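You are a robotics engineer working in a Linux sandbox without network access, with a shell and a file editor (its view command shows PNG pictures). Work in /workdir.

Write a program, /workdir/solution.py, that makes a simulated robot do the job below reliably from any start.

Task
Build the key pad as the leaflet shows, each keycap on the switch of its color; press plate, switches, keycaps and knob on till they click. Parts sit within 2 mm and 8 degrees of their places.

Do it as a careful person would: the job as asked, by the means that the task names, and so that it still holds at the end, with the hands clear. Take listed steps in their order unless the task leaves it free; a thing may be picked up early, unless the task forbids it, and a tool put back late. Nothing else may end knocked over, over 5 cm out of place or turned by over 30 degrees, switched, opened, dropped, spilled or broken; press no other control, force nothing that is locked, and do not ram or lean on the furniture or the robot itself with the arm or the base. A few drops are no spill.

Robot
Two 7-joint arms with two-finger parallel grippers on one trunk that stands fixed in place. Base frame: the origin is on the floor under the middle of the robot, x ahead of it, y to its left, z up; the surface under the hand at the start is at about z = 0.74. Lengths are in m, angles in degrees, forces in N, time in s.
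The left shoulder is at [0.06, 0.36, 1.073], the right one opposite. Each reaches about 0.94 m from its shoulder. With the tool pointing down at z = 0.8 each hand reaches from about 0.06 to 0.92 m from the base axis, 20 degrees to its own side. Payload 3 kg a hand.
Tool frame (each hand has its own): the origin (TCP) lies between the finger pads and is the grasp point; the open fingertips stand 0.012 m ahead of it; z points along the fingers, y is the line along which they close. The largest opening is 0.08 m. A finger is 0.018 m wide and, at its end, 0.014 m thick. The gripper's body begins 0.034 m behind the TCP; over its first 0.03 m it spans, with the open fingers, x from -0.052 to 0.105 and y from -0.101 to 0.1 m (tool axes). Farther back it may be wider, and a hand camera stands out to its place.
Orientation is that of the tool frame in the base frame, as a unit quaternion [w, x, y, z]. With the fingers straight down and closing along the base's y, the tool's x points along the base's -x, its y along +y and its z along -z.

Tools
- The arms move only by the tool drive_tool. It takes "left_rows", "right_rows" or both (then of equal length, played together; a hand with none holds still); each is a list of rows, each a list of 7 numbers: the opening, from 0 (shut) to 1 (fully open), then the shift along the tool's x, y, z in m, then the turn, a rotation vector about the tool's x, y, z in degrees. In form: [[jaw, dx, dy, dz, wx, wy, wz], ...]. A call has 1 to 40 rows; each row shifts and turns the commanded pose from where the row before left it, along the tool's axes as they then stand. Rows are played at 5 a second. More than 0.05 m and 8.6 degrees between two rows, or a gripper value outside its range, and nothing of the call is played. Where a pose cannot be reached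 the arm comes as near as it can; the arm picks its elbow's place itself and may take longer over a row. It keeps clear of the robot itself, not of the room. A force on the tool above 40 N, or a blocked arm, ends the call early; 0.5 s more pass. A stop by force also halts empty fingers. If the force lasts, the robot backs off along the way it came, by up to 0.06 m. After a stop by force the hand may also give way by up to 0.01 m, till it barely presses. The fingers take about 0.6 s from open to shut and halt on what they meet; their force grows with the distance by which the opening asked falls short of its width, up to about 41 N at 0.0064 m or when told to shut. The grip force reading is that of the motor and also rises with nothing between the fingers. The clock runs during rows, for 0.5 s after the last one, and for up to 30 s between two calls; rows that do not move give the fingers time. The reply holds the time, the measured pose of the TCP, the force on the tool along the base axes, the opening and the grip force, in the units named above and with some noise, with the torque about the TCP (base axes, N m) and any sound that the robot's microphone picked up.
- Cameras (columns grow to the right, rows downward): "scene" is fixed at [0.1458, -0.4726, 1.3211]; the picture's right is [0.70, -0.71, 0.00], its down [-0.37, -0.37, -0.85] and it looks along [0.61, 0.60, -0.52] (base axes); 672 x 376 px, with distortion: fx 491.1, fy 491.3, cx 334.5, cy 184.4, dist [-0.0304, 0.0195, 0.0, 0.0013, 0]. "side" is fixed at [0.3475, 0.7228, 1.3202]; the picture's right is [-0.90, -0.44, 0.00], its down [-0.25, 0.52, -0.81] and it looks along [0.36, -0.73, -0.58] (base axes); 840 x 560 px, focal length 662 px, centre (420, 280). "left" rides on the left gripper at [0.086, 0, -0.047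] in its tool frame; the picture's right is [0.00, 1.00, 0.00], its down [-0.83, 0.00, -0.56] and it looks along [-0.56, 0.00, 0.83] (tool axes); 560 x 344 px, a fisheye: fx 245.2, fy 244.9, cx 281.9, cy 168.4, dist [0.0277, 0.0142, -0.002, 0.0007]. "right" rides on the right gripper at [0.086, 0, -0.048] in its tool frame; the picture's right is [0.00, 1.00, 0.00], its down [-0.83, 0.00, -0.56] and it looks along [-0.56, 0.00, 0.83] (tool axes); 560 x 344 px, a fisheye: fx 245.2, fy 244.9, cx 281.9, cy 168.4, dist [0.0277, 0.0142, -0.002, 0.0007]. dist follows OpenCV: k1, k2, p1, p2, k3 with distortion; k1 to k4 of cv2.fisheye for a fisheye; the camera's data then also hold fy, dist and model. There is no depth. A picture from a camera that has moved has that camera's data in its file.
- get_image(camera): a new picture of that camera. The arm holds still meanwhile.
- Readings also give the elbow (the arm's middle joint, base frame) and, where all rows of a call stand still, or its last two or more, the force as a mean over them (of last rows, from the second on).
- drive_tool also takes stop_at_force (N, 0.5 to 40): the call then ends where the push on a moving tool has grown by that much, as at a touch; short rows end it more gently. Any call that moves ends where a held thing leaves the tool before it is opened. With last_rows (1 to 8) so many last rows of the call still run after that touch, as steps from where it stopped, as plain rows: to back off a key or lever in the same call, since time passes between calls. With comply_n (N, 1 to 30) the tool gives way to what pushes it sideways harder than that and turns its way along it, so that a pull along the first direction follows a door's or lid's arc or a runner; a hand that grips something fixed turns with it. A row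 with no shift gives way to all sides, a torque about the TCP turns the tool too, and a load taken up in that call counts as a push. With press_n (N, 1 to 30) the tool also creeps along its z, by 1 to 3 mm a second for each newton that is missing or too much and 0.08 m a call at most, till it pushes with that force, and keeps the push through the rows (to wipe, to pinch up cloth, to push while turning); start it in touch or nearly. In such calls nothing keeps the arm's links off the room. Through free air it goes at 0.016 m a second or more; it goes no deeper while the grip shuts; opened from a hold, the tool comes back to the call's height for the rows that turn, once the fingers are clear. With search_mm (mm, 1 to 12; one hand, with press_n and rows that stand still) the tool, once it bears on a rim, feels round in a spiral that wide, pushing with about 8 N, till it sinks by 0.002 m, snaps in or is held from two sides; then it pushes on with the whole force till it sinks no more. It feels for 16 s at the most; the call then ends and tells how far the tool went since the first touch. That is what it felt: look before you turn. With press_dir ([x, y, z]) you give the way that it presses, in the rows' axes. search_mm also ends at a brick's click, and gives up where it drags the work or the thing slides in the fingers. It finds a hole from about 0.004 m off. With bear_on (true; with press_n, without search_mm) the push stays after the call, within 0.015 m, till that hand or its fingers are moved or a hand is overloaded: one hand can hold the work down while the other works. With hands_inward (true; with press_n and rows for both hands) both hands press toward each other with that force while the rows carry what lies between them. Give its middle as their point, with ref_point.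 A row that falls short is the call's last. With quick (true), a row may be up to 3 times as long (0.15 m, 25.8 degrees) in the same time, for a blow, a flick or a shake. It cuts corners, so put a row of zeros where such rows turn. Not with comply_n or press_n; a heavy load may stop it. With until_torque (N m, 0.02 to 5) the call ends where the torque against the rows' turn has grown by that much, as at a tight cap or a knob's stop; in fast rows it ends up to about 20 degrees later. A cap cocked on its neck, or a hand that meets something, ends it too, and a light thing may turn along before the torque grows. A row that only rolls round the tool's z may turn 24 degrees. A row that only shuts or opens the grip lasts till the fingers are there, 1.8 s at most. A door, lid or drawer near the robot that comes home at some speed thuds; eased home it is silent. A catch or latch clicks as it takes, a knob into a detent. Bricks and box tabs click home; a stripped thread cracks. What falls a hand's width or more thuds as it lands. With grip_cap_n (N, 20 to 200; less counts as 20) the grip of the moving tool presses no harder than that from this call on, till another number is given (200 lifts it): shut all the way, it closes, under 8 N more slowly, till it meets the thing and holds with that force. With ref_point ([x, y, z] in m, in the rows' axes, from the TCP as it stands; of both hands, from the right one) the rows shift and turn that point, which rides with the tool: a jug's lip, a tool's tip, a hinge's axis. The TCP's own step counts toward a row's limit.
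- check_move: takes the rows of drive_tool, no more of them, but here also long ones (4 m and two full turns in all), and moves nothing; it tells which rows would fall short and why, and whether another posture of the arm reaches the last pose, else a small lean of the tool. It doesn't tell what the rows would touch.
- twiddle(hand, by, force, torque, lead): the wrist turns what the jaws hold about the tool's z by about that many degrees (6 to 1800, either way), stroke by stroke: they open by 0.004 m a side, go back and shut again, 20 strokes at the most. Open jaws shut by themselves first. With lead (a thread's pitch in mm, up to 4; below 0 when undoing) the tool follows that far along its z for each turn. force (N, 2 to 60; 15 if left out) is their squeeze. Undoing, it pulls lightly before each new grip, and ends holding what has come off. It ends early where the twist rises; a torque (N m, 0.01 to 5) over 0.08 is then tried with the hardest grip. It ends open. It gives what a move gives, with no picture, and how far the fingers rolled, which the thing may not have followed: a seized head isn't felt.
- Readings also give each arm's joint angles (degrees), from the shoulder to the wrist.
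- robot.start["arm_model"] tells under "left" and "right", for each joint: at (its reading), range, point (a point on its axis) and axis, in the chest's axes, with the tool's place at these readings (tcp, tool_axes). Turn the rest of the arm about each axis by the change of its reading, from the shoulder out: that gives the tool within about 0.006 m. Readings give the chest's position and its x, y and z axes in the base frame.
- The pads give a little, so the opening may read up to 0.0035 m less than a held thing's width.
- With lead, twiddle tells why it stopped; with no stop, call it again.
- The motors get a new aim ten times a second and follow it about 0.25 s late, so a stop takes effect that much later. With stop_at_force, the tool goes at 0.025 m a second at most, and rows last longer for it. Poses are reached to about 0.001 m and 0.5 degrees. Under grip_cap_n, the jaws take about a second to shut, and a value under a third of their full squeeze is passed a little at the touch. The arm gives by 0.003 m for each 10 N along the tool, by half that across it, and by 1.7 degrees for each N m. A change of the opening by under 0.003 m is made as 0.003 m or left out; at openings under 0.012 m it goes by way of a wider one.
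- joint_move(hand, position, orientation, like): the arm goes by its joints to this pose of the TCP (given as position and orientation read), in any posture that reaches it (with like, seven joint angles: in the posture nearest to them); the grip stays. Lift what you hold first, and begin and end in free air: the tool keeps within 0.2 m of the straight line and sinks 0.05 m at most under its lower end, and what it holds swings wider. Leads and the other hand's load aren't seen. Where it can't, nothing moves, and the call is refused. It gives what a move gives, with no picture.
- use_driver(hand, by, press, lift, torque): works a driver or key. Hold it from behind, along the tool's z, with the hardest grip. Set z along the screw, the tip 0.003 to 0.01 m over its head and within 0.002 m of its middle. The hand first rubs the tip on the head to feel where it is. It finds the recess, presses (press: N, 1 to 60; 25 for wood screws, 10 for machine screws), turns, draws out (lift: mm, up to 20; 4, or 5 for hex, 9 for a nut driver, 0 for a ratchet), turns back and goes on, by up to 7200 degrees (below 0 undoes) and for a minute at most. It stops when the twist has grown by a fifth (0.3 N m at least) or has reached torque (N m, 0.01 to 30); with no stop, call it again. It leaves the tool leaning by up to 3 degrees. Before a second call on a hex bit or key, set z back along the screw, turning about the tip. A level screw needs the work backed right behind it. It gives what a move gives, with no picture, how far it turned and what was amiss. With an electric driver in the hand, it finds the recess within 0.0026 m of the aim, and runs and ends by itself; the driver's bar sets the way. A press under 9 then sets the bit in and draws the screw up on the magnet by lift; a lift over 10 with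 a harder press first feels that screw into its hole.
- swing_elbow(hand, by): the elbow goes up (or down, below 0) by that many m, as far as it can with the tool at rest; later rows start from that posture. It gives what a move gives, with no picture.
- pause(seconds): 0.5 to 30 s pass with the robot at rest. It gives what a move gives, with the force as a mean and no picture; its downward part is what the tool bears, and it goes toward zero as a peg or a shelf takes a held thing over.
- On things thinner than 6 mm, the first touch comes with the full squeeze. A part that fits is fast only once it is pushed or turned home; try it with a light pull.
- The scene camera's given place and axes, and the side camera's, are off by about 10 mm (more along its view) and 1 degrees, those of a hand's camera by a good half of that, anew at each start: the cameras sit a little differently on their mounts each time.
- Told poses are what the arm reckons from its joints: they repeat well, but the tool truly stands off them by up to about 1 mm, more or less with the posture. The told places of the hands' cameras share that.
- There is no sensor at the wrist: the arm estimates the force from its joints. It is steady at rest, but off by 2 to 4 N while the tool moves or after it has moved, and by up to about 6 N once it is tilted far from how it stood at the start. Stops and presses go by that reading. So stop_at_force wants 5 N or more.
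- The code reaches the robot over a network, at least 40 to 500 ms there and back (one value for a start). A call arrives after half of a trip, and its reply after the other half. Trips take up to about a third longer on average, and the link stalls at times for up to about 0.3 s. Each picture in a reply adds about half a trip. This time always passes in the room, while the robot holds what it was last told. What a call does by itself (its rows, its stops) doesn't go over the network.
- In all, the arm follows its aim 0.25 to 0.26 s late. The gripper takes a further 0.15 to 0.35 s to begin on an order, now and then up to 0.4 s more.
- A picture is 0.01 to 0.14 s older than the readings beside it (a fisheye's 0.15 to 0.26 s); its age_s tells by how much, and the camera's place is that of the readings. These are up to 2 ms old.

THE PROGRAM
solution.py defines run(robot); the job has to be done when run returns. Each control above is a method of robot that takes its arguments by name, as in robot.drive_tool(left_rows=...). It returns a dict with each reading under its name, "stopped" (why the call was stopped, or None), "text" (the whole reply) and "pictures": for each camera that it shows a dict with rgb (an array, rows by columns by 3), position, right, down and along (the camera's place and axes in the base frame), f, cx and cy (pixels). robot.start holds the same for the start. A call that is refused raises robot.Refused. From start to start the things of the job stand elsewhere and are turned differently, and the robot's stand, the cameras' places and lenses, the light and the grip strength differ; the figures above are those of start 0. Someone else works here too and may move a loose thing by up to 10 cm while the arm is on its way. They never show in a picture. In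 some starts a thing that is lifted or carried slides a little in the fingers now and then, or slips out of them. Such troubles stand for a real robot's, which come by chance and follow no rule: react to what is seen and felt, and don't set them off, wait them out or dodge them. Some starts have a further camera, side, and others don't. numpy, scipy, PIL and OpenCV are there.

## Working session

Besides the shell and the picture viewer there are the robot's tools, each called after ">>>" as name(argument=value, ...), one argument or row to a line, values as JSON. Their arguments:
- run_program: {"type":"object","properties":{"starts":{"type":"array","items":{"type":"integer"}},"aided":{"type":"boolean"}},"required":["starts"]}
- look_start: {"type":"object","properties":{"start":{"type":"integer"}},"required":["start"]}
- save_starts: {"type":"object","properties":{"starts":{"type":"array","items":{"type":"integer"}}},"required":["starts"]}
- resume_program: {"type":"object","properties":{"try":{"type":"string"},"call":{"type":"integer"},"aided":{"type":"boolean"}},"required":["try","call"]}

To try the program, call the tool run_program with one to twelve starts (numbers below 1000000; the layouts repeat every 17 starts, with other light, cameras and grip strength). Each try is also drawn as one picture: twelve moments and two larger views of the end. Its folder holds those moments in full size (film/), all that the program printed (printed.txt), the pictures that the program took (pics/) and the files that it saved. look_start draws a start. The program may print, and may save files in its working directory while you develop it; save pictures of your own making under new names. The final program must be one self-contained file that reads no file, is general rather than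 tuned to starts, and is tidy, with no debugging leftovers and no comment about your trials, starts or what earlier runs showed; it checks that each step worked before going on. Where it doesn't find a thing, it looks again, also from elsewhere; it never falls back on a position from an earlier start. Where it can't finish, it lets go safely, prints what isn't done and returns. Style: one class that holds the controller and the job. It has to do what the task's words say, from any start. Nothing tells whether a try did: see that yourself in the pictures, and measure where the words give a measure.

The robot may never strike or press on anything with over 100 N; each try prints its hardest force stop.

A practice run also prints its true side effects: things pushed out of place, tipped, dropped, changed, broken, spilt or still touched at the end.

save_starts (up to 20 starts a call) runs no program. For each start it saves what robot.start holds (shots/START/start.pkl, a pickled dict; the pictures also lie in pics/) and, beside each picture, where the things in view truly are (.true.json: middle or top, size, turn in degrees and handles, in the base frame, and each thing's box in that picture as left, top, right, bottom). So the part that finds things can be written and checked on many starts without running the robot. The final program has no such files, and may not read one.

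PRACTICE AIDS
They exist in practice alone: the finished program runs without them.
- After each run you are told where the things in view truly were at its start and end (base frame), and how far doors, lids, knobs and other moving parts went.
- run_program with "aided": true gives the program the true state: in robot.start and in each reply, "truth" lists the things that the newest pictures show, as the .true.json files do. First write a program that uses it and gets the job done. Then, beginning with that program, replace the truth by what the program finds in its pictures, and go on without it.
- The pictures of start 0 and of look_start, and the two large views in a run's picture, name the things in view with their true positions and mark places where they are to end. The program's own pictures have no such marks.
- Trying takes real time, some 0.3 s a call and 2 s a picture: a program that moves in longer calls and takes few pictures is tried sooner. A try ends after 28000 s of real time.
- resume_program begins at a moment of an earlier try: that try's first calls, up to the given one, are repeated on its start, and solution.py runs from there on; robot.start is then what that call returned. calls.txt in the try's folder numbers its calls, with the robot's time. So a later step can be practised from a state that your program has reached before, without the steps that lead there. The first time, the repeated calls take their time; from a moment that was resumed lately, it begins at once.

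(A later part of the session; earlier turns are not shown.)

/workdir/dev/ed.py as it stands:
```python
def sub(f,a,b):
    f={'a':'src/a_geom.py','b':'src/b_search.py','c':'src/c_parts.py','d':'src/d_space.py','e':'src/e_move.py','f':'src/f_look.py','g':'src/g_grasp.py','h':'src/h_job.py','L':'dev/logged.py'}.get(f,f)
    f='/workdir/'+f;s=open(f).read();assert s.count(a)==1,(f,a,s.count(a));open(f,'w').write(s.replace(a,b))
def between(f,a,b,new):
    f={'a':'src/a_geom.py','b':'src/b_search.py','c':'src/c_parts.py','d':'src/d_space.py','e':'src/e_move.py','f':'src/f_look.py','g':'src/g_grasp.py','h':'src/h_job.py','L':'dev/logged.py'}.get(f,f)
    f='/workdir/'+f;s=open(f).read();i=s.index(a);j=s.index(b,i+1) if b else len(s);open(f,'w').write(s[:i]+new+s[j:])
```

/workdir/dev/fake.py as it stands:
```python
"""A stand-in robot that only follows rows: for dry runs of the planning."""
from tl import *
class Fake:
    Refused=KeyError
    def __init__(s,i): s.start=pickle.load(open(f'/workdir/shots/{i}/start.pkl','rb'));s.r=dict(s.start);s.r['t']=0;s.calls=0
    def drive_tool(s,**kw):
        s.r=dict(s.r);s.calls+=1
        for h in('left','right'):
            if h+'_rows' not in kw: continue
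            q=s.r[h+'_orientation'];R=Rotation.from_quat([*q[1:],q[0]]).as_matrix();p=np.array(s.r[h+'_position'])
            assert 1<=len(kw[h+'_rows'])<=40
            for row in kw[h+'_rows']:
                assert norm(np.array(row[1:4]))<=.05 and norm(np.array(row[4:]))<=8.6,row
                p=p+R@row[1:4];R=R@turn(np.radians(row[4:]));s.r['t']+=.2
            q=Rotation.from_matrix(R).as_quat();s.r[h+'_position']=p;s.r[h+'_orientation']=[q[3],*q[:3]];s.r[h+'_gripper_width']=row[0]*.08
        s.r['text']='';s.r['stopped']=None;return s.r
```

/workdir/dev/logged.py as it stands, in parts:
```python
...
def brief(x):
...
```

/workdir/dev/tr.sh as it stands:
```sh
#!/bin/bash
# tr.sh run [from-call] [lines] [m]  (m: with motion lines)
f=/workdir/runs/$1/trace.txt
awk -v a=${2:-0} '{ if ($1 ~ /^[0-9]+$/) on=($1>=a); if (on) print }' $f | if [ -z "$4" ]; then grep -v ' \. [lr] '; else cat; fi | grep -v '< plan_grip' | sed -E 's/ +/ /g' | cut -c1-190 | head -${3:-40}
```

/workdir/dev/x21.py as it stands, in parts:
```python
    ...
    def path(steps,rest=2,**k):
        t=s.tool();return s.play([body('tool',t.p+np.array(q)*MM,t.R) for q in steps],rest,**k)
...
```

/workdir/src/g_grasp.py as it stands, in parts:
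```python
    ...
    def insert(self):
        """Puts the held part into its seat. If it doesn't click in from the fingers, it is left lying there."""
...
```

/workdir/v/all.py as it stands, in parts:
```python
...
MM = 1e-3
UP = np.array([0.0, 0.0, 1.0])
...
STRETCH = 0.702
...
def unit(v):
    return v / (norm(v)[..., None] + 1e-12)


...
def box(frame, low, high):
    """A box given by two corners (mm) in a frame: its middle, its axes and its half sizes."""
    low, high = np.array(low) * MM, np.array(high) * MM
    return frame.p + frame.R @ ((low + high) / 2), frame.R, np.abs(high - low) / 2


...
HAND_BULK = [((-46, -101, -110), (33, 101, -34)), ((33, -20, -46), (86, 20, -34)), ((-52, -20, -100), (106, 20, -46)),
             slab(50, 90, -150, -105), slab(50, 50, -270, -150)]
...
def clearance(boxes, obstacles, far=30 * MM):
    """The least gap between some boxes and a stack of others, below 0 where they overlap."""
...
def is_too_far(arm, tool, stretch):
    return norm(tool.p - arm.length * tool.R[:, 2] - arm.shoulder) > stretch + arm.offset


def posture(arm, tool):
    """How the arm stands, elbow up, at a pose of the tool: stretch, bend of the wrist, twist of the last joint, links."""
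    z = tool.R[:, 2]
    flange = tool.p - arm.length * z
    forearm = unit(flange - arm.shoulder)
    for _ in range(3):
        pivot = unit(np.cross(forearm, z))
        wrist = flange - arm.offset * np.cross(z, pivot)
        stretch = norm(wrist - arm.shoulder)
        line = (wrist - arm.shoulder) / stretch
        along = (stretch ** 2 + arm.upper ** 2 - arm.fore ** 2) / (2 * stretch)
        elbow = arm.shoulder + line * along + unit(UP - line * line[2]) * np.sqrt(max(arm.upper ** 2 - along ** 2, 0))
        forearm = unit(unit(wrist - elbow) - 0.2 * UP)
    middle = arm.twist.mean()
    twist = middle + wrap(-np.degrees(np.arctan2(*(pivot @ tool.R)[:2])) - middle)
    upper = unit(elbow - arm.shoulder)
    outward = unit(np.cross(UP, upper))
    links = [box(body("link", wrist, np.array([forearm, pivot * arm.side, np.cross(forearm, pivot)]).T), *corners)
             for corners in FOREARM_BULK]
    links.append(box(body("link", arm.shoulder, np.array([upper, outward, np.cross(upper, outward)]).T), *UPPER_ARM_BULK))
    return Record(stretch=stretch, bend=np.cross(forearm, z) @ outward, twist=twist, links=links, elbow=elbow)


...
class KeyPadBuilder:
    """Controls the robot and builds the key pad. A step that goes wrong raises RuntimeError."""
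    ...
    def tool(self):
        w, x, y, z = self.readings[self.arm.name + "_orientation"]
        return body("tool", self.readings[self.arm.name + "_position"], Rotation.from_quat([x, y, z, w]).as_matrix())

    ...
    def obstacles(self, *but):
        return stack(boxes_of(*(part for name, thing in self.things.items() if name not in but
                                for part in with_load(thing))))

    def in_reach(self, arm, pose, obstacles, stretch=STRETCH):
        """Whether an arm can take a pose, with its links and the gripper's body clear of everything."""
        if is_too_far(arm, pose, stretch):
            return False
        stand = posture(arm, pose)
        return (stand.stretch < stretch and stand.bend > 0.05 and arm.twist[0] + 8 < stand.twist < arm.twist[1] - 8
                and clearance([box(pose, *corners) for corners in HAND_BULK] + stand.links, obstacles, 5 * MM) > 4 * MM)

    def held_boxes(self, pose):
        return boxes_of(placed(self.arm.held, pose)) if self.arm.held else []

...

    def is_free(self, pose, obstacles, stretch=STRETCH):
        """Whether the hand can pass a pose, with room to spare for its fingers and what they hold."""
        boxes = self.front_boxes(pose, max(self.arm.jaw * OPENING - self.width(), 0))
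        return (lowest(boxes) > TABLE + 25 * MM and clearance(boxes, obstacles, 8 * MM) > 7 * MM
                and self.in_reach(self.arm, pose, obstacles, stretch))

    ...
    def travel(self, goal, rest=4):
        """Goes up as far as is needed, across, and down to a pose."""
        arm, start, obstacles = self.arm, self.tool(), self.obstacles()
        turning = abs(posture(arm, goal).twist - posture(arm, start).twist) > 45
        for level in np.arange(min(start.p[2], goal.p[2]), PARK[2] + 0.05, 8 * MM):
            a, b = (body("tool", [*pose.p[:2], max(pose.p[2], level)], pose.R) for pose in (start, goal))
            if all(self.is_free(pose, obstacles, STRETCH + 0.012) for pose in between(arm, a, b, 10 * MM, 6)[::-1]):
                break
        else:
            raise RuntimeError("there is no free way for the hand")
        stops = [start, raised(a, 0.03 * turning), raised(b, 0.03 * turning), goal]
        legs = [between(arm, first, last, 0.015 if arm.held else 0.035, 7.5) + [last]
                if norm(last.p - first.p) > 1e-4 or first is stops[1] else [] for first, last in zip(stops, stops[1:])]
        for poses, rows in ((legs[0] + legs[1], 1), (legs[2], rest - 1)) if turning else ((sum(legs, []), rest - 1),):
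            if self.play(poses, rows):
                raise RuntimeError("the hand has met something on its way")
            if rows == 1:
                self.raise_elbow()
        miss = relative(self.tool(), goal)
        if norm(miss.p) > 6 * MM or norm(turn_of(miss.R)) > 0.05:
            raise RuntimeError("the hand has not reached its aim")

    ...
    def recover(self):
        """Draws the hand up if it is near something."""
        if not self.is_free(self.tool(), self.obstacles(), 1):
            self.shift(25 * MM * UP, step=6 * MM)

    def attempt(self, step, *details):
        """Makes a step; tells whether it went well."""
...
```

>>> run_program(
  starts=[18,20,22,26,28,29,33,34],
  aided=true,
)

```text
start 18: the program ran to its end; ended at 1864 s after 941 calls; force stops 0; side effects: none; picture: runs/067_start18/film.png
truly, at the start (base frame, m): pad base middle [0.735, -0.081, 0.754], turned -10.0 degrees; pad circuit board middle [0.626, -0.395, 0.765], turned 86.0 degrees; switch plate middle [0.745, -0.33, 0.757], turned 86.0 degrees; red switch middle [0.722, 0.029, 0.752], turned 130.0 degrees; yellow switch middle [0.8, 0.136, 0.752], turned 57.0 degrees; blue switch middle [0.748, 0.153, 0.752], turned -152.0 degrees; green switch middle [0.785, 0.037, 0.752], turned 90.0 degrees; orange switch middle [0.791, 0.172, 0.752], turned 42.0 degrees; purple switch middle [0.785, 0.081, 0.752], turned 90.0 degrees; red keycap middle [0.699, 0.084, 0.749], turned 31.0 degrees; yellow keycap middle [0.638, 0.125, 0.749], turned 90.0 degrees; blue keycap middle [0.638, 0.037, 0.749], turned 90.0 degrees; green keycap middle [0.638, 0.081, 0.749], turned 90.0 degrees; orange keycap middle [0.631, 0.165, 0.749], turned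 70.0 degrees; purple keycap middle [0.73, -0.005, 0.745], turned -93.0 degrees; volume knob middle [0.698, 0.153, 0.752], turned 107.0 degrees
truly, at the end (base frame, m): pad base middle [0.738, -0.081, 0.754], turned -11.0 degrees; pad circuit board middle [0.738, -0.081, 0.77], turned -11.0 degrees; switch plate middle [0.738, -0.081, 0.763], turned -11.0 degrees; red switch middle [0.702, -0.058, 0.768], turned -11.0 degrees; yellow switch middle [0.728, -0.063, 0.768], turned -11.0 degrees; blue switch middle [0.753, -0.069, 0.768], turned 79.0 degrees; green switch middle [0.696, -0.088, 0.768], turned -11.0 degrees; orange switch middle [0.722, -0.093, 0.768], turned -11.0 degrees; purple switch middle [0.747, -0.098, 0.768], turned -11.0 degrees; red keycap middle [0.702, -0.058, 0.776], turned -101.0 degrees; yellow keycap middle [0.728, -0.063, 0.776], turned -11.0 degrees; blue keycap middle [0.753, -0.069, 0.776], turned -11.0 degrees; green keycap middle [0.696, -0.088, 0.776], turned -11.0 degrees; orange keycap middle [0.722, -0.093, 0.776], turned -11.0 degrees; purple keycap middle [0.747, -0.098, 0.776], turned -101.0 degrees; volume knob middle [0.783, -0.09, 0.778], turned 80.0 degrees
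225 yellow switch has slipped out of the fingers.
537 red keycap has slipped out of the fingers.
The key pad is built.
calls 941 pictures 145 t 1864.4 todo []

start 20: the program ran to its end; ended at 17 s after 5 calls; force stops 0; side effects: none; picture: runs/067_start20/film.png
truly, at the start (base frame, m): pad base middle [0.72, 0.118, 0.754], turned -87.0 degrees; pad circuit board middle [0.746, 0.308, 0.768], turned -92.0 degrees; switch plate middle [0.651, 0.312, 0.757], turned -92.0 degrees; red switch middle [0.607, -0.064, 0.752], turned 87.0 degrees; yellow switch middle [0.615, -0.125, 0.752], turned -90.0 degrees; blue switch middle [0.658, -0.161, 0.752], turned -8.0 degrees; green switch middle [0.646, -0.045, 0.752], turned -38.0 degrees; orange switch middle [0.684, 0.009, 0.748], turned 90.0 degrees; purple switch middle [0.615, -0.081, 0.752], turned -90.0 degrees; red keycap middle [0.608, -0.156, 0.749], turned -7.0 degrees; yellow keycap middle [0.685, -0.082, 0.749], turned 14.0 degrees; blue keycap middle [0.739, -0.026, 0.749], turned 11.0 degrees; green keycap middle [0.722, -0.096, 0.749], turned 85.0 degrees; orange keycap middle [0.677, -0.126, 0.749], turned -29.0 degrees; purple keycap middle [0.68, -0.045, 0.749], turned -165.0 degrees; volume knob middle [0.733, -0.162, 0.752], turned 115.0 degrees
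truly, at the end (base frame, m): pad base middle [0.72, 0.118, 0.754], turned -87.0 degrees; pad circuit board middle [0.746, 0.308, 0.768], turned -92.0 degrees; switch plate middle [0.651, 0.312, 0.757], turned -92.0 degrees; red switch middle [0.607, -0.064, 0.752], turned 87.0 degrees; yellow switch middle [0.615, -0.125, 0.752], turned -90.0 degrees; blue switch middle [0.658, -0.161, 0.752], turned -8.0 degrees; green switch middle [0.646, -0.045, 0.752], turned -38.0 degrees; orange switch middle [0.684, 0.009, 0.748], turned 90.0 degrees; purple switch middle [0.615, -0.081, 0.752], turned -90.0 degrees; red keycap middle [0.608, -0.156, 0.749], turned -7.0 degrees; yellow keycap middle [0.685, -0.082, 0.749], turned 14.0 degrees; blue keycap middle [0.739, -0.026, 0.749], turned 11.0 degrees; green keycap middle [0.722, -0.096, 0.749], turned 85.0 degrees; orange keycap middle [0.677, -0.126, 0.749], turned -29.0 degrees; purple keycap middle [0.68, -0.045, 0.749], turned -165.0 degrees; volume knob middle [0.733, -0.162, 0.752], turned 115.0 degrees
1 Trouble: there is no free way for the hand.
ABORT 'repeats'
calls 5 pictures 0 t 16.7 todo ['the whole pad']

start 22: the program ran to its end; ended at 2346 s after 1022 calls; force stops 2, the hardest at 41 N; side effects: none; picture: runs/067_start22/film.png
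truly, at the start (base frame, m): pad base middle [0.648, -0.075, 0.754], turned 101.0 degrees; pad circuit board middle [0.608, -0.315, 0.768], turned 104.0 degrees; switch plate middle [0.705, -0.265, 0.757], turned 90.0 degrees; red switch middle [0.676, 0.07, 0.752], turned 165.0 degrees; yellow switch middle [0.674, 0.117, 0.752], turned -164.0 degrees; blue switch middle [0.751, 0.065, 0.752], turned -179.0 degrees; green switch middle [0.593, 0.214, 0.752], turned -110.0 degrees; orange switch middle [0.603, 0.044, 0.748], turned 26.0 degrees; purple switch middle [0.752, 0.102, 0.752], turned 146.0 degrees; red keycap middle [0.714, 0.072, 0.749], turned 95.0 degrees; yellow keycap middle [0.588, 0.175, 0.749], turned 90.0 degrees; blue keycap middle [0.635, 0.039, 0.745], turned -155.0 degrees; green keycap middle [0.588, 0.131, 0.749], turned 90.0 degrees; orange keycap middle [0.636, 0.175, 0.749], turned 90.0 degrees; purple keycap middle [0.578, 0.093, 0.749], turned 46.0 degrees; volume knob middle [0.66, 0.213, 0.752], turned 90.0 degrees
truly, at the end (base frame, m): pad base middle [0.647, -0.075, 0.754], turned 100.0 degrees; pad circuit board middle [0.647, -0.076, 0.77], turned 100.0 degrees; switch plate middle [0.647, -0.075, 0.763], turned 100.0 degrees; red switch middle [0.639, -0.116, 0.768], turned -170.0 degrees; yellow switch middle [0.634, -0.091, 0.768], turned -170.0 degrees; blue switch middle [0.63, -0.065, 0.768], turned -169.0 degrees; green switch middle [0.668, -0.111, 0.768], turned -80.0 degrees; orange switch middle [0.664, -0.085, 0.768], turned 11.0 degrees; purple switch middle [0.659, -0.06, 0.768], turned -170.0 degrees; red keycap middle [0.639, -0.116, 0.776], turned 100.0 degrees; yellow keycap middle [0.634, -0.091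, 0.776], turned 101.0 degrees; blue keycap middle [0.63, -0.065, 0.776], turned -169.0 degrees; green keycap middle [0.668, -0.111, 0.776], turned 11.0 degrees; orange keycap middle [0.664, -0.085, 0.776], turned 101.0 degrees; purple keycap middle [0.659, -0.06, 0.776], turned -80.0 degrees; volume knob middle [0.639, -0.03, 0.778], turned 91.0 degrees
289 fingers have not taken hold of the green switch.
351 green switch doesn't go in.
The key pad is built.
calls 1022 pictures 148 t 2345.8 todo []

start 26: the program ran to its end; ended at 18 s after 5 calls; force stops 0; side effects: none; picture: runs/067_start26/film.png
truly, at the start (base frame, m): pad base middle [0.714, -0.223, 0.754], turned -90.0 degrees; pad circuit board middle [0.667, -0.479, 0.767], turned 55.0 degrees; switch plate middle [0.758, -0.416, 0.757], turned 89.0 degrees; red switch middle [0.737, -0.019, 0.752], turned 90.0 degrees; yellow switch middle [0.642, 0.055, 0.752], turned -91.0 degrees; blue switch middle [0.78, -0.017, 0.752], turned 8.0 degrees; green switch middle [0.73, 0.014, 0.752], turned 70.0 degrees; orange switch middle [0.826, 0.077, 0.749], turned 54.0 degrees; purple switch middle [0.746, 0.07, 0.752], turned 141.0 degrees; red keycap middle [0.686, -0.019, 0.749], turned 90.0 degrees; yellow keycap middle [0.768, 0.021, 0.749], turned 92.0 degrees; blue keycap middle [0.638, -0.063, 0.749], turned 90.0 degrees; green keycap middle [0.791, -0.078, 0.749], turned 23.0 degrees; orange keycap middle [0.686, 0.025, 0.749], turned 90.0 degrees; purple keycap middle [0.725, -0.08, 0.749], turned 62.0 degrees; volume knob middle [0.71, 0.063, 0.752], turned 90.0 degrees
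truly, at the end (base frame, m): pad base middle [0.714, -0.223, 0.754], turned -90.0 degrees; pad circuit board middle [0.667, -0.479, 0.767], turned 55.0 degrees; switch plate middle [0.758, -0.416, 0.757], turned 89.0 degrees; red switch middle [0.737, -0.019, 0.752], turned 90.0 degrees; yellow switch middle [0.642, 0.055, 0.752], turned -91.0 degrees; blue switch middle [0.78, -0.017, 0.752], turned 8.0 degrees; green switch middle [0.73, 0.014, 0.752], turned 70.0 degrees; orange switch middle [0.826, 0.077, 0.749], turned 54.0 degrees; purple switch middle [0.746, 0.07, 0.752], turned 141.0 degrees; red keycap middle [0.686, -0.019, 0.749], turned 90.0 degrees; yellow keycap middle [0.768, 0.021, 0.749], turned 92.0 degrees; blue keycap middle [0.638, -0.063, 0.749], turned 90.0 degrees; green keycap middle [0.791, -0.078, 0.749], turned 23.0 degrees; orange keycap middle [0.686, 0.025, 0.749], turned 90.0 degrees; purple keycap middle [0.725, -0.08, 0.749], turned 62.0 degrees; volume knob middle [0.71, 0.063, 0.752], turned 90.0 degrees
2 Trouble: there is no free way for the hand.
Not done: the whole pad.
calls 5 pictures 0 t 17.9 todo ['the whole pad']

start 28: the program ran to its end; ended at 18 s after 5 calls; force stops 0; side effects: none; picture: runs/067_start28/film.png
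truly, at the start (base frame, m): pad base middle [0.704, -0.112, 0.754], turned -64.0 degrees; pad circuit board middle [0.664, -0.3, 0.768], turned 90.0 degrees; switch plate middle [0.759, -0.299, 0.757], turned 90.0 degrees; red switch middle [0.738, 0.051, 0.752], turned 136.0 degrees; yellow switch middle [0.739, 0.163, 0.752], turned 70.0 degrees; blue switch middle [0.726, 0.086, 0.752], turned 1.0 degrees; green switch middle [0.826, 0.023, 0.749], turned -120.0 degrees; orange switch middle [0.792, 0.172, 0.752], turned -22.0 degrees; purple switch middle [0.786, 0.04, 0.752], turned -2.0 degrees; red keycap middle [0.638, 0.023, 0.749], turned -96.0 degrees; yellow keycap middle [0.638, 0.125, 0.749], turned 90.0 degrees; blue keycap middle [0.593, 0.164, 0.745], turned 4.0 degrees; green keycap middle [0.728, 0.019, 0.749], turned -4.0 degrees; orange keycap middle [0.701, 0.122, 0.749], turned -41.0 degrees; purple keycap middle [0.686, 0.037, 0.749], turned 90.0 degrees; volume knob middle [0.777, 0.076, 0.752], turned -90.0 degrees
truly, at the end (base frame, m): pad base middle [0.704, -0.112, 0.754], turned -64.0 degrees; pad circuit board middle [0.664, -0.3, 0.768], turned 90.0 degrees; switch plate middle [0.759, -0.299, 0.757], turned 90.0 degrees; red switch middle [0.738, 0.051, 0.752], turned 136.0 degrees; yellow switch middle [0.739, 0.163, 0.752], turned 70.0 degrees; blue switch middle [0.726, 0.086, 0.752], turned 1.0 degrees; green switch middle [0.826, 0.023, 0.749], turned -120.0 degrees; orange switch middle [0.792, 0.172, 0.752], turned -22.0 degrees; purple switch middle [0.786, 0.04, 0.752], turned -2.0 degrees; red keycap middle [0.638, 0.023, 0.749], turned -96.0 degrees; yellow keycap middle [0.638, 0.125, 0.749], turned 90.0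 degrees; blue keycap middle [0.593, 0.164, 0.745], turned 4.0 degrees; green keycap middle [0.728, 0.019, 0.749], turned -4.0 degrees; orange keycap middle [0.701, 0.122, 0.749], turned -41.0 degrees; purple keycap middle [0.686, 0.037, 0.749], turned 90.0 degrees; volume knob middle [0.777, 0.076, 0.752], turned -90.0 degrees
2 Trouble: there is no free way for the hand.
Not done: the whole pad.
calls 5 pictures 0 t 18.1 todo ['the whole pad']

start 29: the program ran to its end; ended at 1967 s after 984 calls; force stops 0; side effects: none; picture: runs/067_start29/film.png
truly, at the start (base frame, m): pad base middle [0.705, -0.133, 0.754], turned 12.0 degrees; pad circuit board middle [0.643, -0.295, 0.768], turned -56.0 degrees; switch plate middle [0.755, -0.307, 0.757], turned 90.0 degrees; red switch middle [0.682, 0.094, 0.752], turned 31.0 degrees; yellow switch middle [0.785, 0.125, 0.752], turned 90.0 degrees; blue switch middle [0.747, 0.132, 0.752], turned 34.0 degrees; green switch middle [0.784, 0.168, 0.752], turned -34.0 degrees; orange switch middle [0.737, 0.037, 0.752], turned 90.0 degrees; purple switch middle [0.776, 0.091, 0.752], turned -163.0 degrees; red keycap middle [0.699, 0.035, 0.749], turned -163.0 degrees; yellow keycap middle [0.629, 0.122, 0.749], turned -156.0 degrees; blue keycap middle [0.734, 0.083, 0.749], turned -30.0 degrees; green keycap middle [0.622, 0.07, 0.749], turned 145.0 degrees; orange keycap middle [0.795, 0.023, 0.749], turned -140.0 degrees; purple keycap middle [0.652, 0.165, 0.749], turned -164.0 degrees; volume knob middle [0.71, 0.163, 0.752], turned 90.0 degrees
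truly, at the end (base frame, m): pad base middle [0.708, -0.132, 0.754], turned 13.0 degrees; pad circuit board middle [0.708, -0.131, 0.77], turned -167.0 degrees; switch plate middle [0.708, -0.132, 0.763], turned -167.0 degrees; red switch middle [0.75, -0.138, 0.768], turned -77.0 degrees; yellow switch middle [0.724, -0.144, 0.768], turned 13.0 degrees; blue switch middle [0.699, -0.149, 0.768], turned -77.0 degrees; green switch middle [0.743, -0.109, 0.768], turned -168.0 degrees; orange switch middle [0.718, -0.114, 0.768], turned 13.0 degrees; purple switch middle [0.692, -0.12, 0.768], turned 103.0 degrees; red keycap middle [0.75, -0.138, 0.776], turned -167.0 degrees; yellow keycap middle [0.724, -0.144, 0.776], turned 102.0 degrees; blue keycap middle [0.699, -0.149, 0.776], turned -77.0 degrees; green keycap middle [0.743, -0.109, 0.776], turned -168.0 degrees; orange keycap middle [0.718, -0.114, 0.776], turned 12.0 degrees; purple keycap middle [0.692, -0.12, 0.776], turned -77.0 degrees; volume knob middle [0.664, -0.142, 0.778], turned 46.0 degrees
The key pad is built.
calls 984 pictures 149 t 1967.3 todo []

start 33: the program ran to its end; ended at 2259 s after 978 calls; force stops 2, the hardest at 41 N; side effects: none; picture: runs/067_start33/film.png
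truly, at the start (base frame, m): pad base middle [0.669, -0.141, 0.754], turned -172.0 degrees; pad circuit board middle [0.591, -0.442, 0.765], turned 26.0 degrees; switch plate middle [0.703, -0.369, 0.757], turned 87.0 degrees; red switch middle [0.657, 0.069, 0.752], turned -11.0 degrees; yellow switch middle [0.545, 0.089, 0.749], turned -105.0 degrees; blue switch middle [0.739, 0.032, 0.752], turned 36.0 degrees; green switch middle [0.622, 0.117, 0.752], turned -77.0 degrees; orange switch middle [0.701, -0.025, 0.752], turned -42.0 degrees; purple switch middle [0.718, 0.145, 0.749], turned 106.0 degrees; red keycap middle [0.603, 0.065, 0.749], turned -5.0 degrees; yellow keycap middle [0.741, 0.077, 0.749], turned 21.0 degrees; blue keycap middle [0.631, 0.025, 0.749], turned -61.0 degrees; green keycap middle [0.64, -0.028, 0.749], turned -38.0 degrees; orange keycap middle [0.658, 0.119, 0.749], turned 72.0 degrees; purple keycap middle [0.545, 0.011, 0.745], turned -1.0 degrees; volume knob middle [0.695, 0.078, 0.752], turned -107.0 degrees
truly, at the end (base frame, m): pad base middle [0.675, -0.143, 0.754], turned -172.0 degrees; pad circuit board middle [0.673, -0.143, 0.769], turned -172.0 degrees; switch plate middle [0.675, -0.143, 0.763], turned -172.0 degrees; red switch middle [0.716, -0.152, 0.768], turned -172.0 degrees; yellow switch middle [0.69, -0.156, 0.768], turned 8.0 degrees; blue switch middle [0.664, -0.16, 0.768], turned 8.0 degrees; green switch middle [0.712, -0.123, 0.768], turned -172.0 degrees; orange switch middle [0.686, -0.126, 0.768], turned -82.0 degrees; purple switch middle [0.66, -0.13, 0.768], turned 8.0 degrees; red keycap middle [0.716, -0.152, 0.776], turned -82.0 degrees; yellow keycap middle [0.69, -0.156,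 0.776], turned -82.0 degrees; blue keycap middle [0.664, -0.16, 0.776], turned -172.0 degrees; green keycap middle [0.712, -0.123, 0.776], turned 8.0 degrees; orange keycap middle [0.686, -0.126, 0.776], turned 8.0 degrees; purple keycap middle [0.66, -0.13, 0.776], turned -82.0 degrees; volume knob middle [0.628, -0.149, 0.777], turned -173.0 degrees
43 board has slipped out of the fingers.
222 yellow switch has slipped out of the fingers.
869 knob doesn't go in.
The key pad is built.
calls 978 pictures 150 t 2258.6 todo []

start 34: the program ran to its end; ended at 1687 s after 880 calls; force stops 0; side effects: none; picture: runs/067_start34/film.png
truly, at the start (base frame, m): pad base middle [0.651, 0.103, 0.754], turned -152.0 degrees; pad circuit board middle [0.734, 0.304, 0.768], turned -105.0 degrees; switch plate middle [0.643, 0.329, 0.757], turned -105.0 degrees; red switch middle [0.648, -0.072, 0.752], turned 47.0 degrees; yellow switch middle [0.737, -0.028, 0.752], turned -27.0 degrees; blue switch middle [0.882, -0.189, 0.748], turned 142.0 degrees; green switch middle [0.65, -0.033, 0.752], turned -176.0 degrees; orange switch middle [0.684, -0.037, 0.752], turned -94.0 degrees; purple switch middle [0.574, -0.118, 0.748], turned -18.0 degrees; red keycap middle [0.76, -0.09, 0.749], turned 170.0 degrees; yellow keycap middle [0.762, -0.125, 0.749], turned -90.0 degrees; blue keycap middle [0.736, -0.167, 0.749], turned 76.0 degrees; green keycap middle [0.662, -0.123, 0.749], turned -113.0 degrees; orange keycap middle [0.647, -0.166, 0.749], turned 104.0 degrees; purple keycap middle [0.722, -0.124, 0.749], turned -35.0 degrees; volume knob middle [0.616, -0.126, 0.752], turned -19.0 degrees
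truly, at the end (base frame, m): pad base middle [0.648, 0.105, 0.754], turned -150.0 degrees; pad circuit board middle [0.648, 0.105, 0.77], turned -150.0 degrees; switch plate middle [0.648, 0.105, 0.763], turned -150.0 degrees; red switch middle [0.689, 0.111, 0.768], turned -60.0 degrees; yellow switch middle [0.667, 0.098, 0.768], turned 120.0 degrees; blue switch middle [0.644, 0.085, 0.768], turned 30.0 degrees; green switch middle [0.674, 0.137, 0.768], turned 30.0 degrees; orange switch middle [0.652, 0.124, 0.768], turned -150.0 degrees; purple switch middle [0.629, 0.111, 0.768], turned 30.0 degrees; red keycap middle [0.689, 0.111, 0.776], turned 120.0 degrees; yellow keycap middle [0.667, 0.098, 0.776], turned -150.0 degrees; blue keycap middle [0.644, 0.085, 0.776], turned 30.0 degrees; green keycap middle [0.674, 0.137, 0.776], turned -60.0 degrees; orange keycap middle [0.652, 0.124, 0.776], turned -151.0 degrees; purple keycap middle [0.629, 0.111, 0.776], turned -60.0 degrees; volume knob middle [0.608, 0.082, 0.778], turned -137.0 degrees
194 yellow switch has slipped out of the fingers.
The key pad is built.
calls 880 pictures 146 t 1686.8 todo []
```

```bash
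cd /workdir; for r in 20 26 28; do dev/tr.sh 067_start$r 0 9 m | cut -c1-160; done
```

```text
 0 0 0 > survey []
 0 0 0 ! survey RuntimeError('there is no free way for the hand')
 0 0 0 > recover []
 1 0 7 . r 5 [ 479. -233.9 1096.3] F [-0.4 0.4 1. ] w80.1 
 1 0 7 > calibrate [plate]
 1 0 7 ! calibrate RuntimeError('there is no free way for the hand')
 1 0 7 > recover []
 2 0 10 . r 5 [ 479.1 -233.8 1121. ] F [ 0. -0.3 1.4] w80.1 
 2 0 10 > calibrate [plate]
 0 0 0 > survey []
 1 0 8 . l 11 [ 559.3 520.3 1079.9] F [-0.8 1.9 3.2] w80.1 
 1 0 8 > calibrate [plate]
 1 0 8 ! calibrate RuntimeError('there is no free way for the hand')
 1 0 8 > recover []
 2 0 10 . r 5 [ 504.5 -304.6 1089.1] F [ 1.8 0.4 -1. ] w80.1 
 2 0 10 > calibrate [plate]
 2 0 10 ! calibrate RuntimeError('there is no free way for the hand')
 2 0 10 > recover []
 0 0 0 > survey []
 1 0 7 . l 9 [ 559.9 520.3 1079.9] F [ 1.6 -0.6 -0.6] w80.1 
 1 0 7 > calibrate [plate]
 1 0 7 ! calibrate RuntimeError('there is no free way for the hand')
 1 0 7 > recover []
 2 0 10 . r 5 [ 487.5 -221.1 1111.1] F [-0.7 0.9 -1.8] w80.1 
 2 0 10 > calibrate [plate]
 2 0 10 ! calibrate RuntimeError('there is no free way for the hand')
 2 0 10 > recover []
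```

>>> save_starts(
  starts=[20,26,28],
)

```text
shots/20: start.pkl, pics/000_scene.true.json, pics/000_right.true.json, pics/000_left.true.json, pics/000_side.true.json
shots/26: start.pkl, pics/000_scene.true.json, pics/000_right.true.json, pics/000_left.true.json, pics/000_side.true.json
shots/28: start.pkl, pics/000_scene.true.json, pics/000_right.true.json, pics/000_left.true.json, pics/000_side.true.json
```

```bash
cd /workdir/dev && cat > t_start.py <<'EOF'
from fake import *
Fake.swing_elbow=lambda s,**k:s.r
for i in map(int,sys.argv[1:]):
    s=KeyPadBuilder(Fake(i));s.attempt(s.survey);o=s.obstacles();s.readings=dict(s.robot.start);out=[]
    for s.arm in s.arms:
        p=s.tool();st=posture(s.arm,p)
        out.append('%s %s bend %.2f twist %.0f str %.2f clear %.0f'%(s.arm.name[0],p.p,st.bend,st.twist,st.stretch,1e3*clearance([box(p,*c) for c in HAND_BULK]+st.links,o,.05)))
    print(i,*out,brief(s.things['leaflet']) if 0 else s.things['leaflet'].p,s.readings['left_joint angles'][5],s.readings['right_joint angles'][5])
EOF
python3 t_start.py 20 26 28 0; grep -n "bend" ../src/*.py | cut -c1-160
```

```text
Trouble: there is no free way for the hand.
20 l [0.566 0.18  0.995] bend 0.80 twist 20 str 0.47 clear 50 r [ 0.479 -0.234  1.071] bend -0.88 twist -17 str 0.41 clear 50 [0.83  0.039 0.74 ] 50.3 60.1
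26 l [0.629 0.202 1.03 ] bend 0.87 twist 15 str 0.53 clear 50 r [ 0.504 -0.305  1.064] bend -0.87 twist -7 str 0.41 clear 50 [ 0.536 -0.123  0.74 ] 58.1 58.7
28 l [0.551 0.251 1.082] bend 0.90 twist 13 str 0.47 clear 50 r [ 0.488 -0.221  1.086] bend -0.90 twist -18 str 0.42 clear 50 [ 0.599 -0.093  0.74 ] 61.9 62.3
0 l [0.488 0.226 1.066] bend -0.88 twist 17 str 0.41 clear 50 r [ 0.555 -0.285  1.071] bend 0.88 twist -9 str 0.46 clear 50 [0.827 0.15  0.74 ] 59.2 60.2
../src/d_space.py:63:    """How the arm stands, elbow up, at a pose of the tool: stretch, bend of the wrist, twist of the last joint, links."""
../src/d_space.py:82:    return Record(stretch=stretch, bend=np.cross(forearm, z) @ outward, twist=twist, links=links, elbow=elbow)
../src/e_move.py:98:        return (stand.stretch < stretch and stand.bend > 0.05 and arm.twist[0] + 8 < stand.twist < arm.twist[1] - 8
```

```bash
cd /workdir && cat > v/e1.py <<'EOF'
import sys;sys.path.insert(0,'dev')
from ed import *
sub('d','outward = unit(np.cross(UP, upper))','outward = unit(np.cross(UP, line))')
between('e','    def in_reach(','    def held_boxes(','''    def in_reach(self, arm, pose, obstacles, stretch=STRETCH, passing=False):
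        """Whether an arm can take a pose, or just pass it, with its links and the gripper's body clear of everything."""
        if is_too_far(arm, pose, stretch):
            return False
        stand = posture(arm, pose)
        return (stand.stretch < stretch and (passing or stand.bend > 0.05 and arm.twist[0] + 8 < stand.twist < arm.twist[1] - 8)
                and clearance([box(pose, *corners) for corners in HAND_BULK] + stand.links, obstacles, 5 * MM) > 4 * MM)

''')
sub('e','''    def is_free(self, pose, obstacles, stretch=STRETCH):
        """Whether the hand can pass a pose, with room''','''    def is_free(self, pose, obstacles, passing=False):
        """Whether the hand can take or pass a pose, with room''')
sub('e','and self.in_reach(self.arm, pose, obstacles, stretch))','and self.in_reach(self.arm, pose, obstacles, STRETCH + 0.012 * passing, passing))')
sub('e','self.is_free(pose, obstacles, STRETCH + 0.012) for','self.is_free(pose, obstacles, passing=True) for')
sub('h','self.is_free(self.tool(), self.obstacles(), 1)','self.is_free(self.tool(), self.obstacles(), passing=True)')
EOF
python3 v/e1.py; cd dev; python3 t_start.py 20 26 28 0; cd ..; dev/tr.sh 067_start22 275 60 | cut -c1-170 | grep -v "track left\|< inspect"
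```

```text
20 l [0.566 0.18  0.995] bend 0.80 twist 20 str 0.47 clear 50 r [ 0.479 -0.234  1.071] bend 0.88 twist -17 str 0.41 clear 50 [0.83  0.039 0.74 ] 50.3 60.1
26 l [0.629 0.202 1.03 ] bend 0.87 twist 15 str 0.53 clear 50 r [ 0.504 -0.305  1.064] bend 0.87 twist -7 str 0.41 clear 50 [ 0.536 -0.123  0.74 ] 58.1 58.7
28 l [0.551 0.251 1.082] bend 0.90 twist 13 str 0.47 clear 50 r [ 0.488 -0.221  1.086] bend 0.90 twist -18 str 0.42 clear 50 [ 0.599 -0.093  0.74 ] 61.9 62.3
0 l [0.488 0.226 1.066] bend 0.88 twist 17 str 0.41 clear 50 r [ 0.555 -0.285  1.071] bend 0.88 twist -9 str 0.46 clear 50 [0.827 0.15  0.74 ] 59.2 60.2
 275 55 632 > take [green switch]
 275 55 632 > inspect [green switch, 87.66]
 281 57 646 < scan 
 <orange keycap [634.49 174.48 743.06] y0.5 t0.0 s0.94> true [1.51 0.52 0.94] t0
 <yellow keycap [587.12 174.44 742.65] y0.1 t0.0 s0.97> true [0.88 0.56 1.35] t0
 <green switch [589.49 210.5 745.32] y68.9 t18.6 s0.75> true [ 3.51 3.5 -1.32] t0
 <knob [657.69 212.02 743.56] y-8.9 t0.0 s0.86> true [2.31 0.98 0.44] t0 (2.9s)
 281 57 646 > pick [green switch, <grip right sq0 c27.8 o23.6 [592.38 213.22 766.77] y67 l6>, [<>, <>]]
 288 58 664 ! pick RuntimeError('the fingers have not taken hold of the green switch')
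 288 58 664 ! take RuntimeError('the fingers have not taken hold of the green switch')
 288 58 664 > recover []
 289 58 666 > take [green switch]
 290 58 672 > inspect [green switch, -111.6]
 295 60 683 < scan 
 <orange keycap [636.29 174.82 742.94] y0.7 t0.0 s0.93> true [-0.29 0.18 1.06] t0
 <yellow keycap [588.17 174.82 742.95] y90.4 t0.0 s0.83> true [-0.17 0.18 1.05] t0
 <green switch [591.15 215.38 742.73] y64.2 t0.0 s0.68> true [-0.15 0.62 1.27] t0 (6.8s)
 295 60 683 > pick [green switch, <grip left sq0 c29.7 o23.6 [591.15 215.38 761.83] y-26 l0>, [<>, <>]]
 297 60 696 * swing_elbow left [ 51. 30. -34. 125. 31. 33. -32.] -> [ 44. 28. -27. 126. 24. 32. -27.] [ 0. 0. -0.1]
 309 61 719 < pick None <green switch [ 0.38 0. 18.9 ] y90.0 t180.0 s0.00> (0.1s)
 309 61 719 > set_down []
 309 61 719 < plan_drop <tool [636.35 121.83 762.5 ] y154.1 t180.0 s0.00> (0.3s)
 313 61 731 > take [green switch]
 314 61 735 > inspect [green switch, 64.12]
 318 63 744 < scan 
 <orange keycap [635.37 174.94 741.99] y0.3 t0.0 s1.00> true [0.63 0.06 2.01] t0
 <yellow keycap [587.14 174.79 742.13] y-0.3 t0.0 s0.98> true [0.86 0.21 1.87] t0
 <green keycap [587.21 130.77 742.08] y-0.0 t0.0 s0.91> true [0.79 0.23 1.92] t0
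 <green switch [636.22 123.17 741.41] y64.8 t0.0 s0.63> true [-0.22 -0.17 2.59] t0
 <purple keycap [577.29 92.72 742.1 ] y46.1 t0.0 s1.00> true [0.71 0.28 1.9 ] t0 (6.1s)
 318 63 744 > pick [green switch, <grip right sq1 c0.6 o23.6 [636.22 123.17 760.51] y65 l0>, [<>, <>]]
 327 64 769 < pick None <green switch [-0.22 0. 18.7 ] y180.0 t179.8 s0.00> (0.1s)
 327 64 769 > insert []
 327 64 769 > line_up []
 329 64 774 * swing_elbow right [ 4. 38. 20. 102. -18. 44. -67.] -> [ 14. 36. 10. 102. -9. 42. -73.] [-0.7 -0.3 -0.5]
 331 65 778 < check_hold [<green switch [-2.52 1.15 19.04] y-178.6 t174.7 s0.00>, 0.6316] <green switch [-0.22 0. 18.7 ] y180.0 t179.8 s0.00> true [ 0.31 -0.16 16.1 ] t0 
 331 65 778 < track plate True <plate [645.88 -76.68 763.61] y101.0 t0.3 s0.96> (0.0s)
 331 65 778 < line_up <tool [ 668.01 -112.29 777.37] y-79.0 t179.6 s0.00> (0.2s)
 331 65 778 > feel_in [<tool [ 668.01 -112.29 777.37] y-79.0 t179.6 s0.00>, False]
 335 65 787 < feel_in True (0.0s)
 335 65 787 > push [<tool [ 668.01 -112.29 777.37] y-79.0 t179.6 s0.00>]
 350 65 809 < push False (0.1s)
 350 65 809 ! insert RuntimeError("the green switch doesn't go in")
 350 65 809 > recover []
 351 65 811 > insert []
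 351 65 811 > line_up []
 353 66 813 < check_hold [<green switch [ 1.7 1.83 16.86] y179.7 t179.5 s0.00>, 0.7368] <green switch [-0.22 0. 18.7 ] y180.0 t179.8 s0.00> true [-0.2 0.25 15.7 ] t0 (0.1
 353 66 813 < track plate True <plate [646.13 -76.38 763.4 ] y101.0 t0.3 s0.98> (0.0s)
 353 66 813 < line_up <tool [ 668.29 -111.98 777.13] y-79.0 t179.7 s0.00> (0.2s)
 353 66 813 > feel_in [<tool [ 668.29 -111.98 777.13] y-79.0 t179.7 s0.00>, False]
 358 66 823 < feel_in True (0.0s)
 358 66 823 > push [<tool [ 668.29 -111.98 777.13] y-79.0 t179.7 s0.00>]
 372 66 844 < push False (0.0s)
 372 66 844 ! insert RuntimeError("the green switch doesn't go in")
```

```bash
cd /workdir; ls; cat mk.sh; wc -l src/*; cat dev/tr.sh; cat dev/x20.py; ls runs 2>/dev/null | tail -20
```

```text
__pycache__
dev
mk.sh
pics
runs
shots
solution.py
src
start0
v
#!/bin/bash
# mk.sh [dev files]: builds solution.py from src (+ dev files)
cd /workdir; if [ $# -gt 0 ]; then cat src/[a-y]_*.py dev/logged.py "$@" > solution.py; else cat src/[a-z]_*.py > solution.py; fi; python3 -m py_compile solution.py && wc -l solution.py
   471 src/a_geom.py
    91 src/b_search.py
   171 src/c_parts.py
   154 src/d_space.py
   149 src/e_move.py
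   233 src/f_look.py
   512 src/g_grasp.py
    94 src/h_job.py
     6 src/z_run.py
  1881 total
#!/bin/bash
# tr.sh run [from-call] [lines] [m]  (m: with motion lines)
f=/workdir/runs/$1/trace.txt
awk -v a=${2:-0} '{ if ($1 ~ /^[0-9]+$/) on=($1>=a); if (on) print }' $f | if [ -z "$4" ]; then grep -v ' \. [lr] '; else cat; fi | grep -v '< plan_grip' | sed -E 's/ +/ /g' | cut -c1-190 | head -${3:-40}
def run(robot):
    s=Logged(robot)
    try: s.build();s.leave()
    except KeyError as e: print('ABORT',e) if 'repeats' in str(e) else traceback.print_exc(limit=-3)
    except Exception: traceback.print_exc(limit=-3)
    finally: s.save();print('calls',s.robot.n,'pictures',len(s.log),'t',s.readings['t'],'todo',s.todo[:1])
060_start15
061_start11
061_start13
061_start19
061_start23
061_start25
061_start27
062_start23
063_start23
064_start23
065_start23
066_start23
067_start18
067_start20
067_start22
067_start26
067_start28
067_start29
067_start33
067_start34
```

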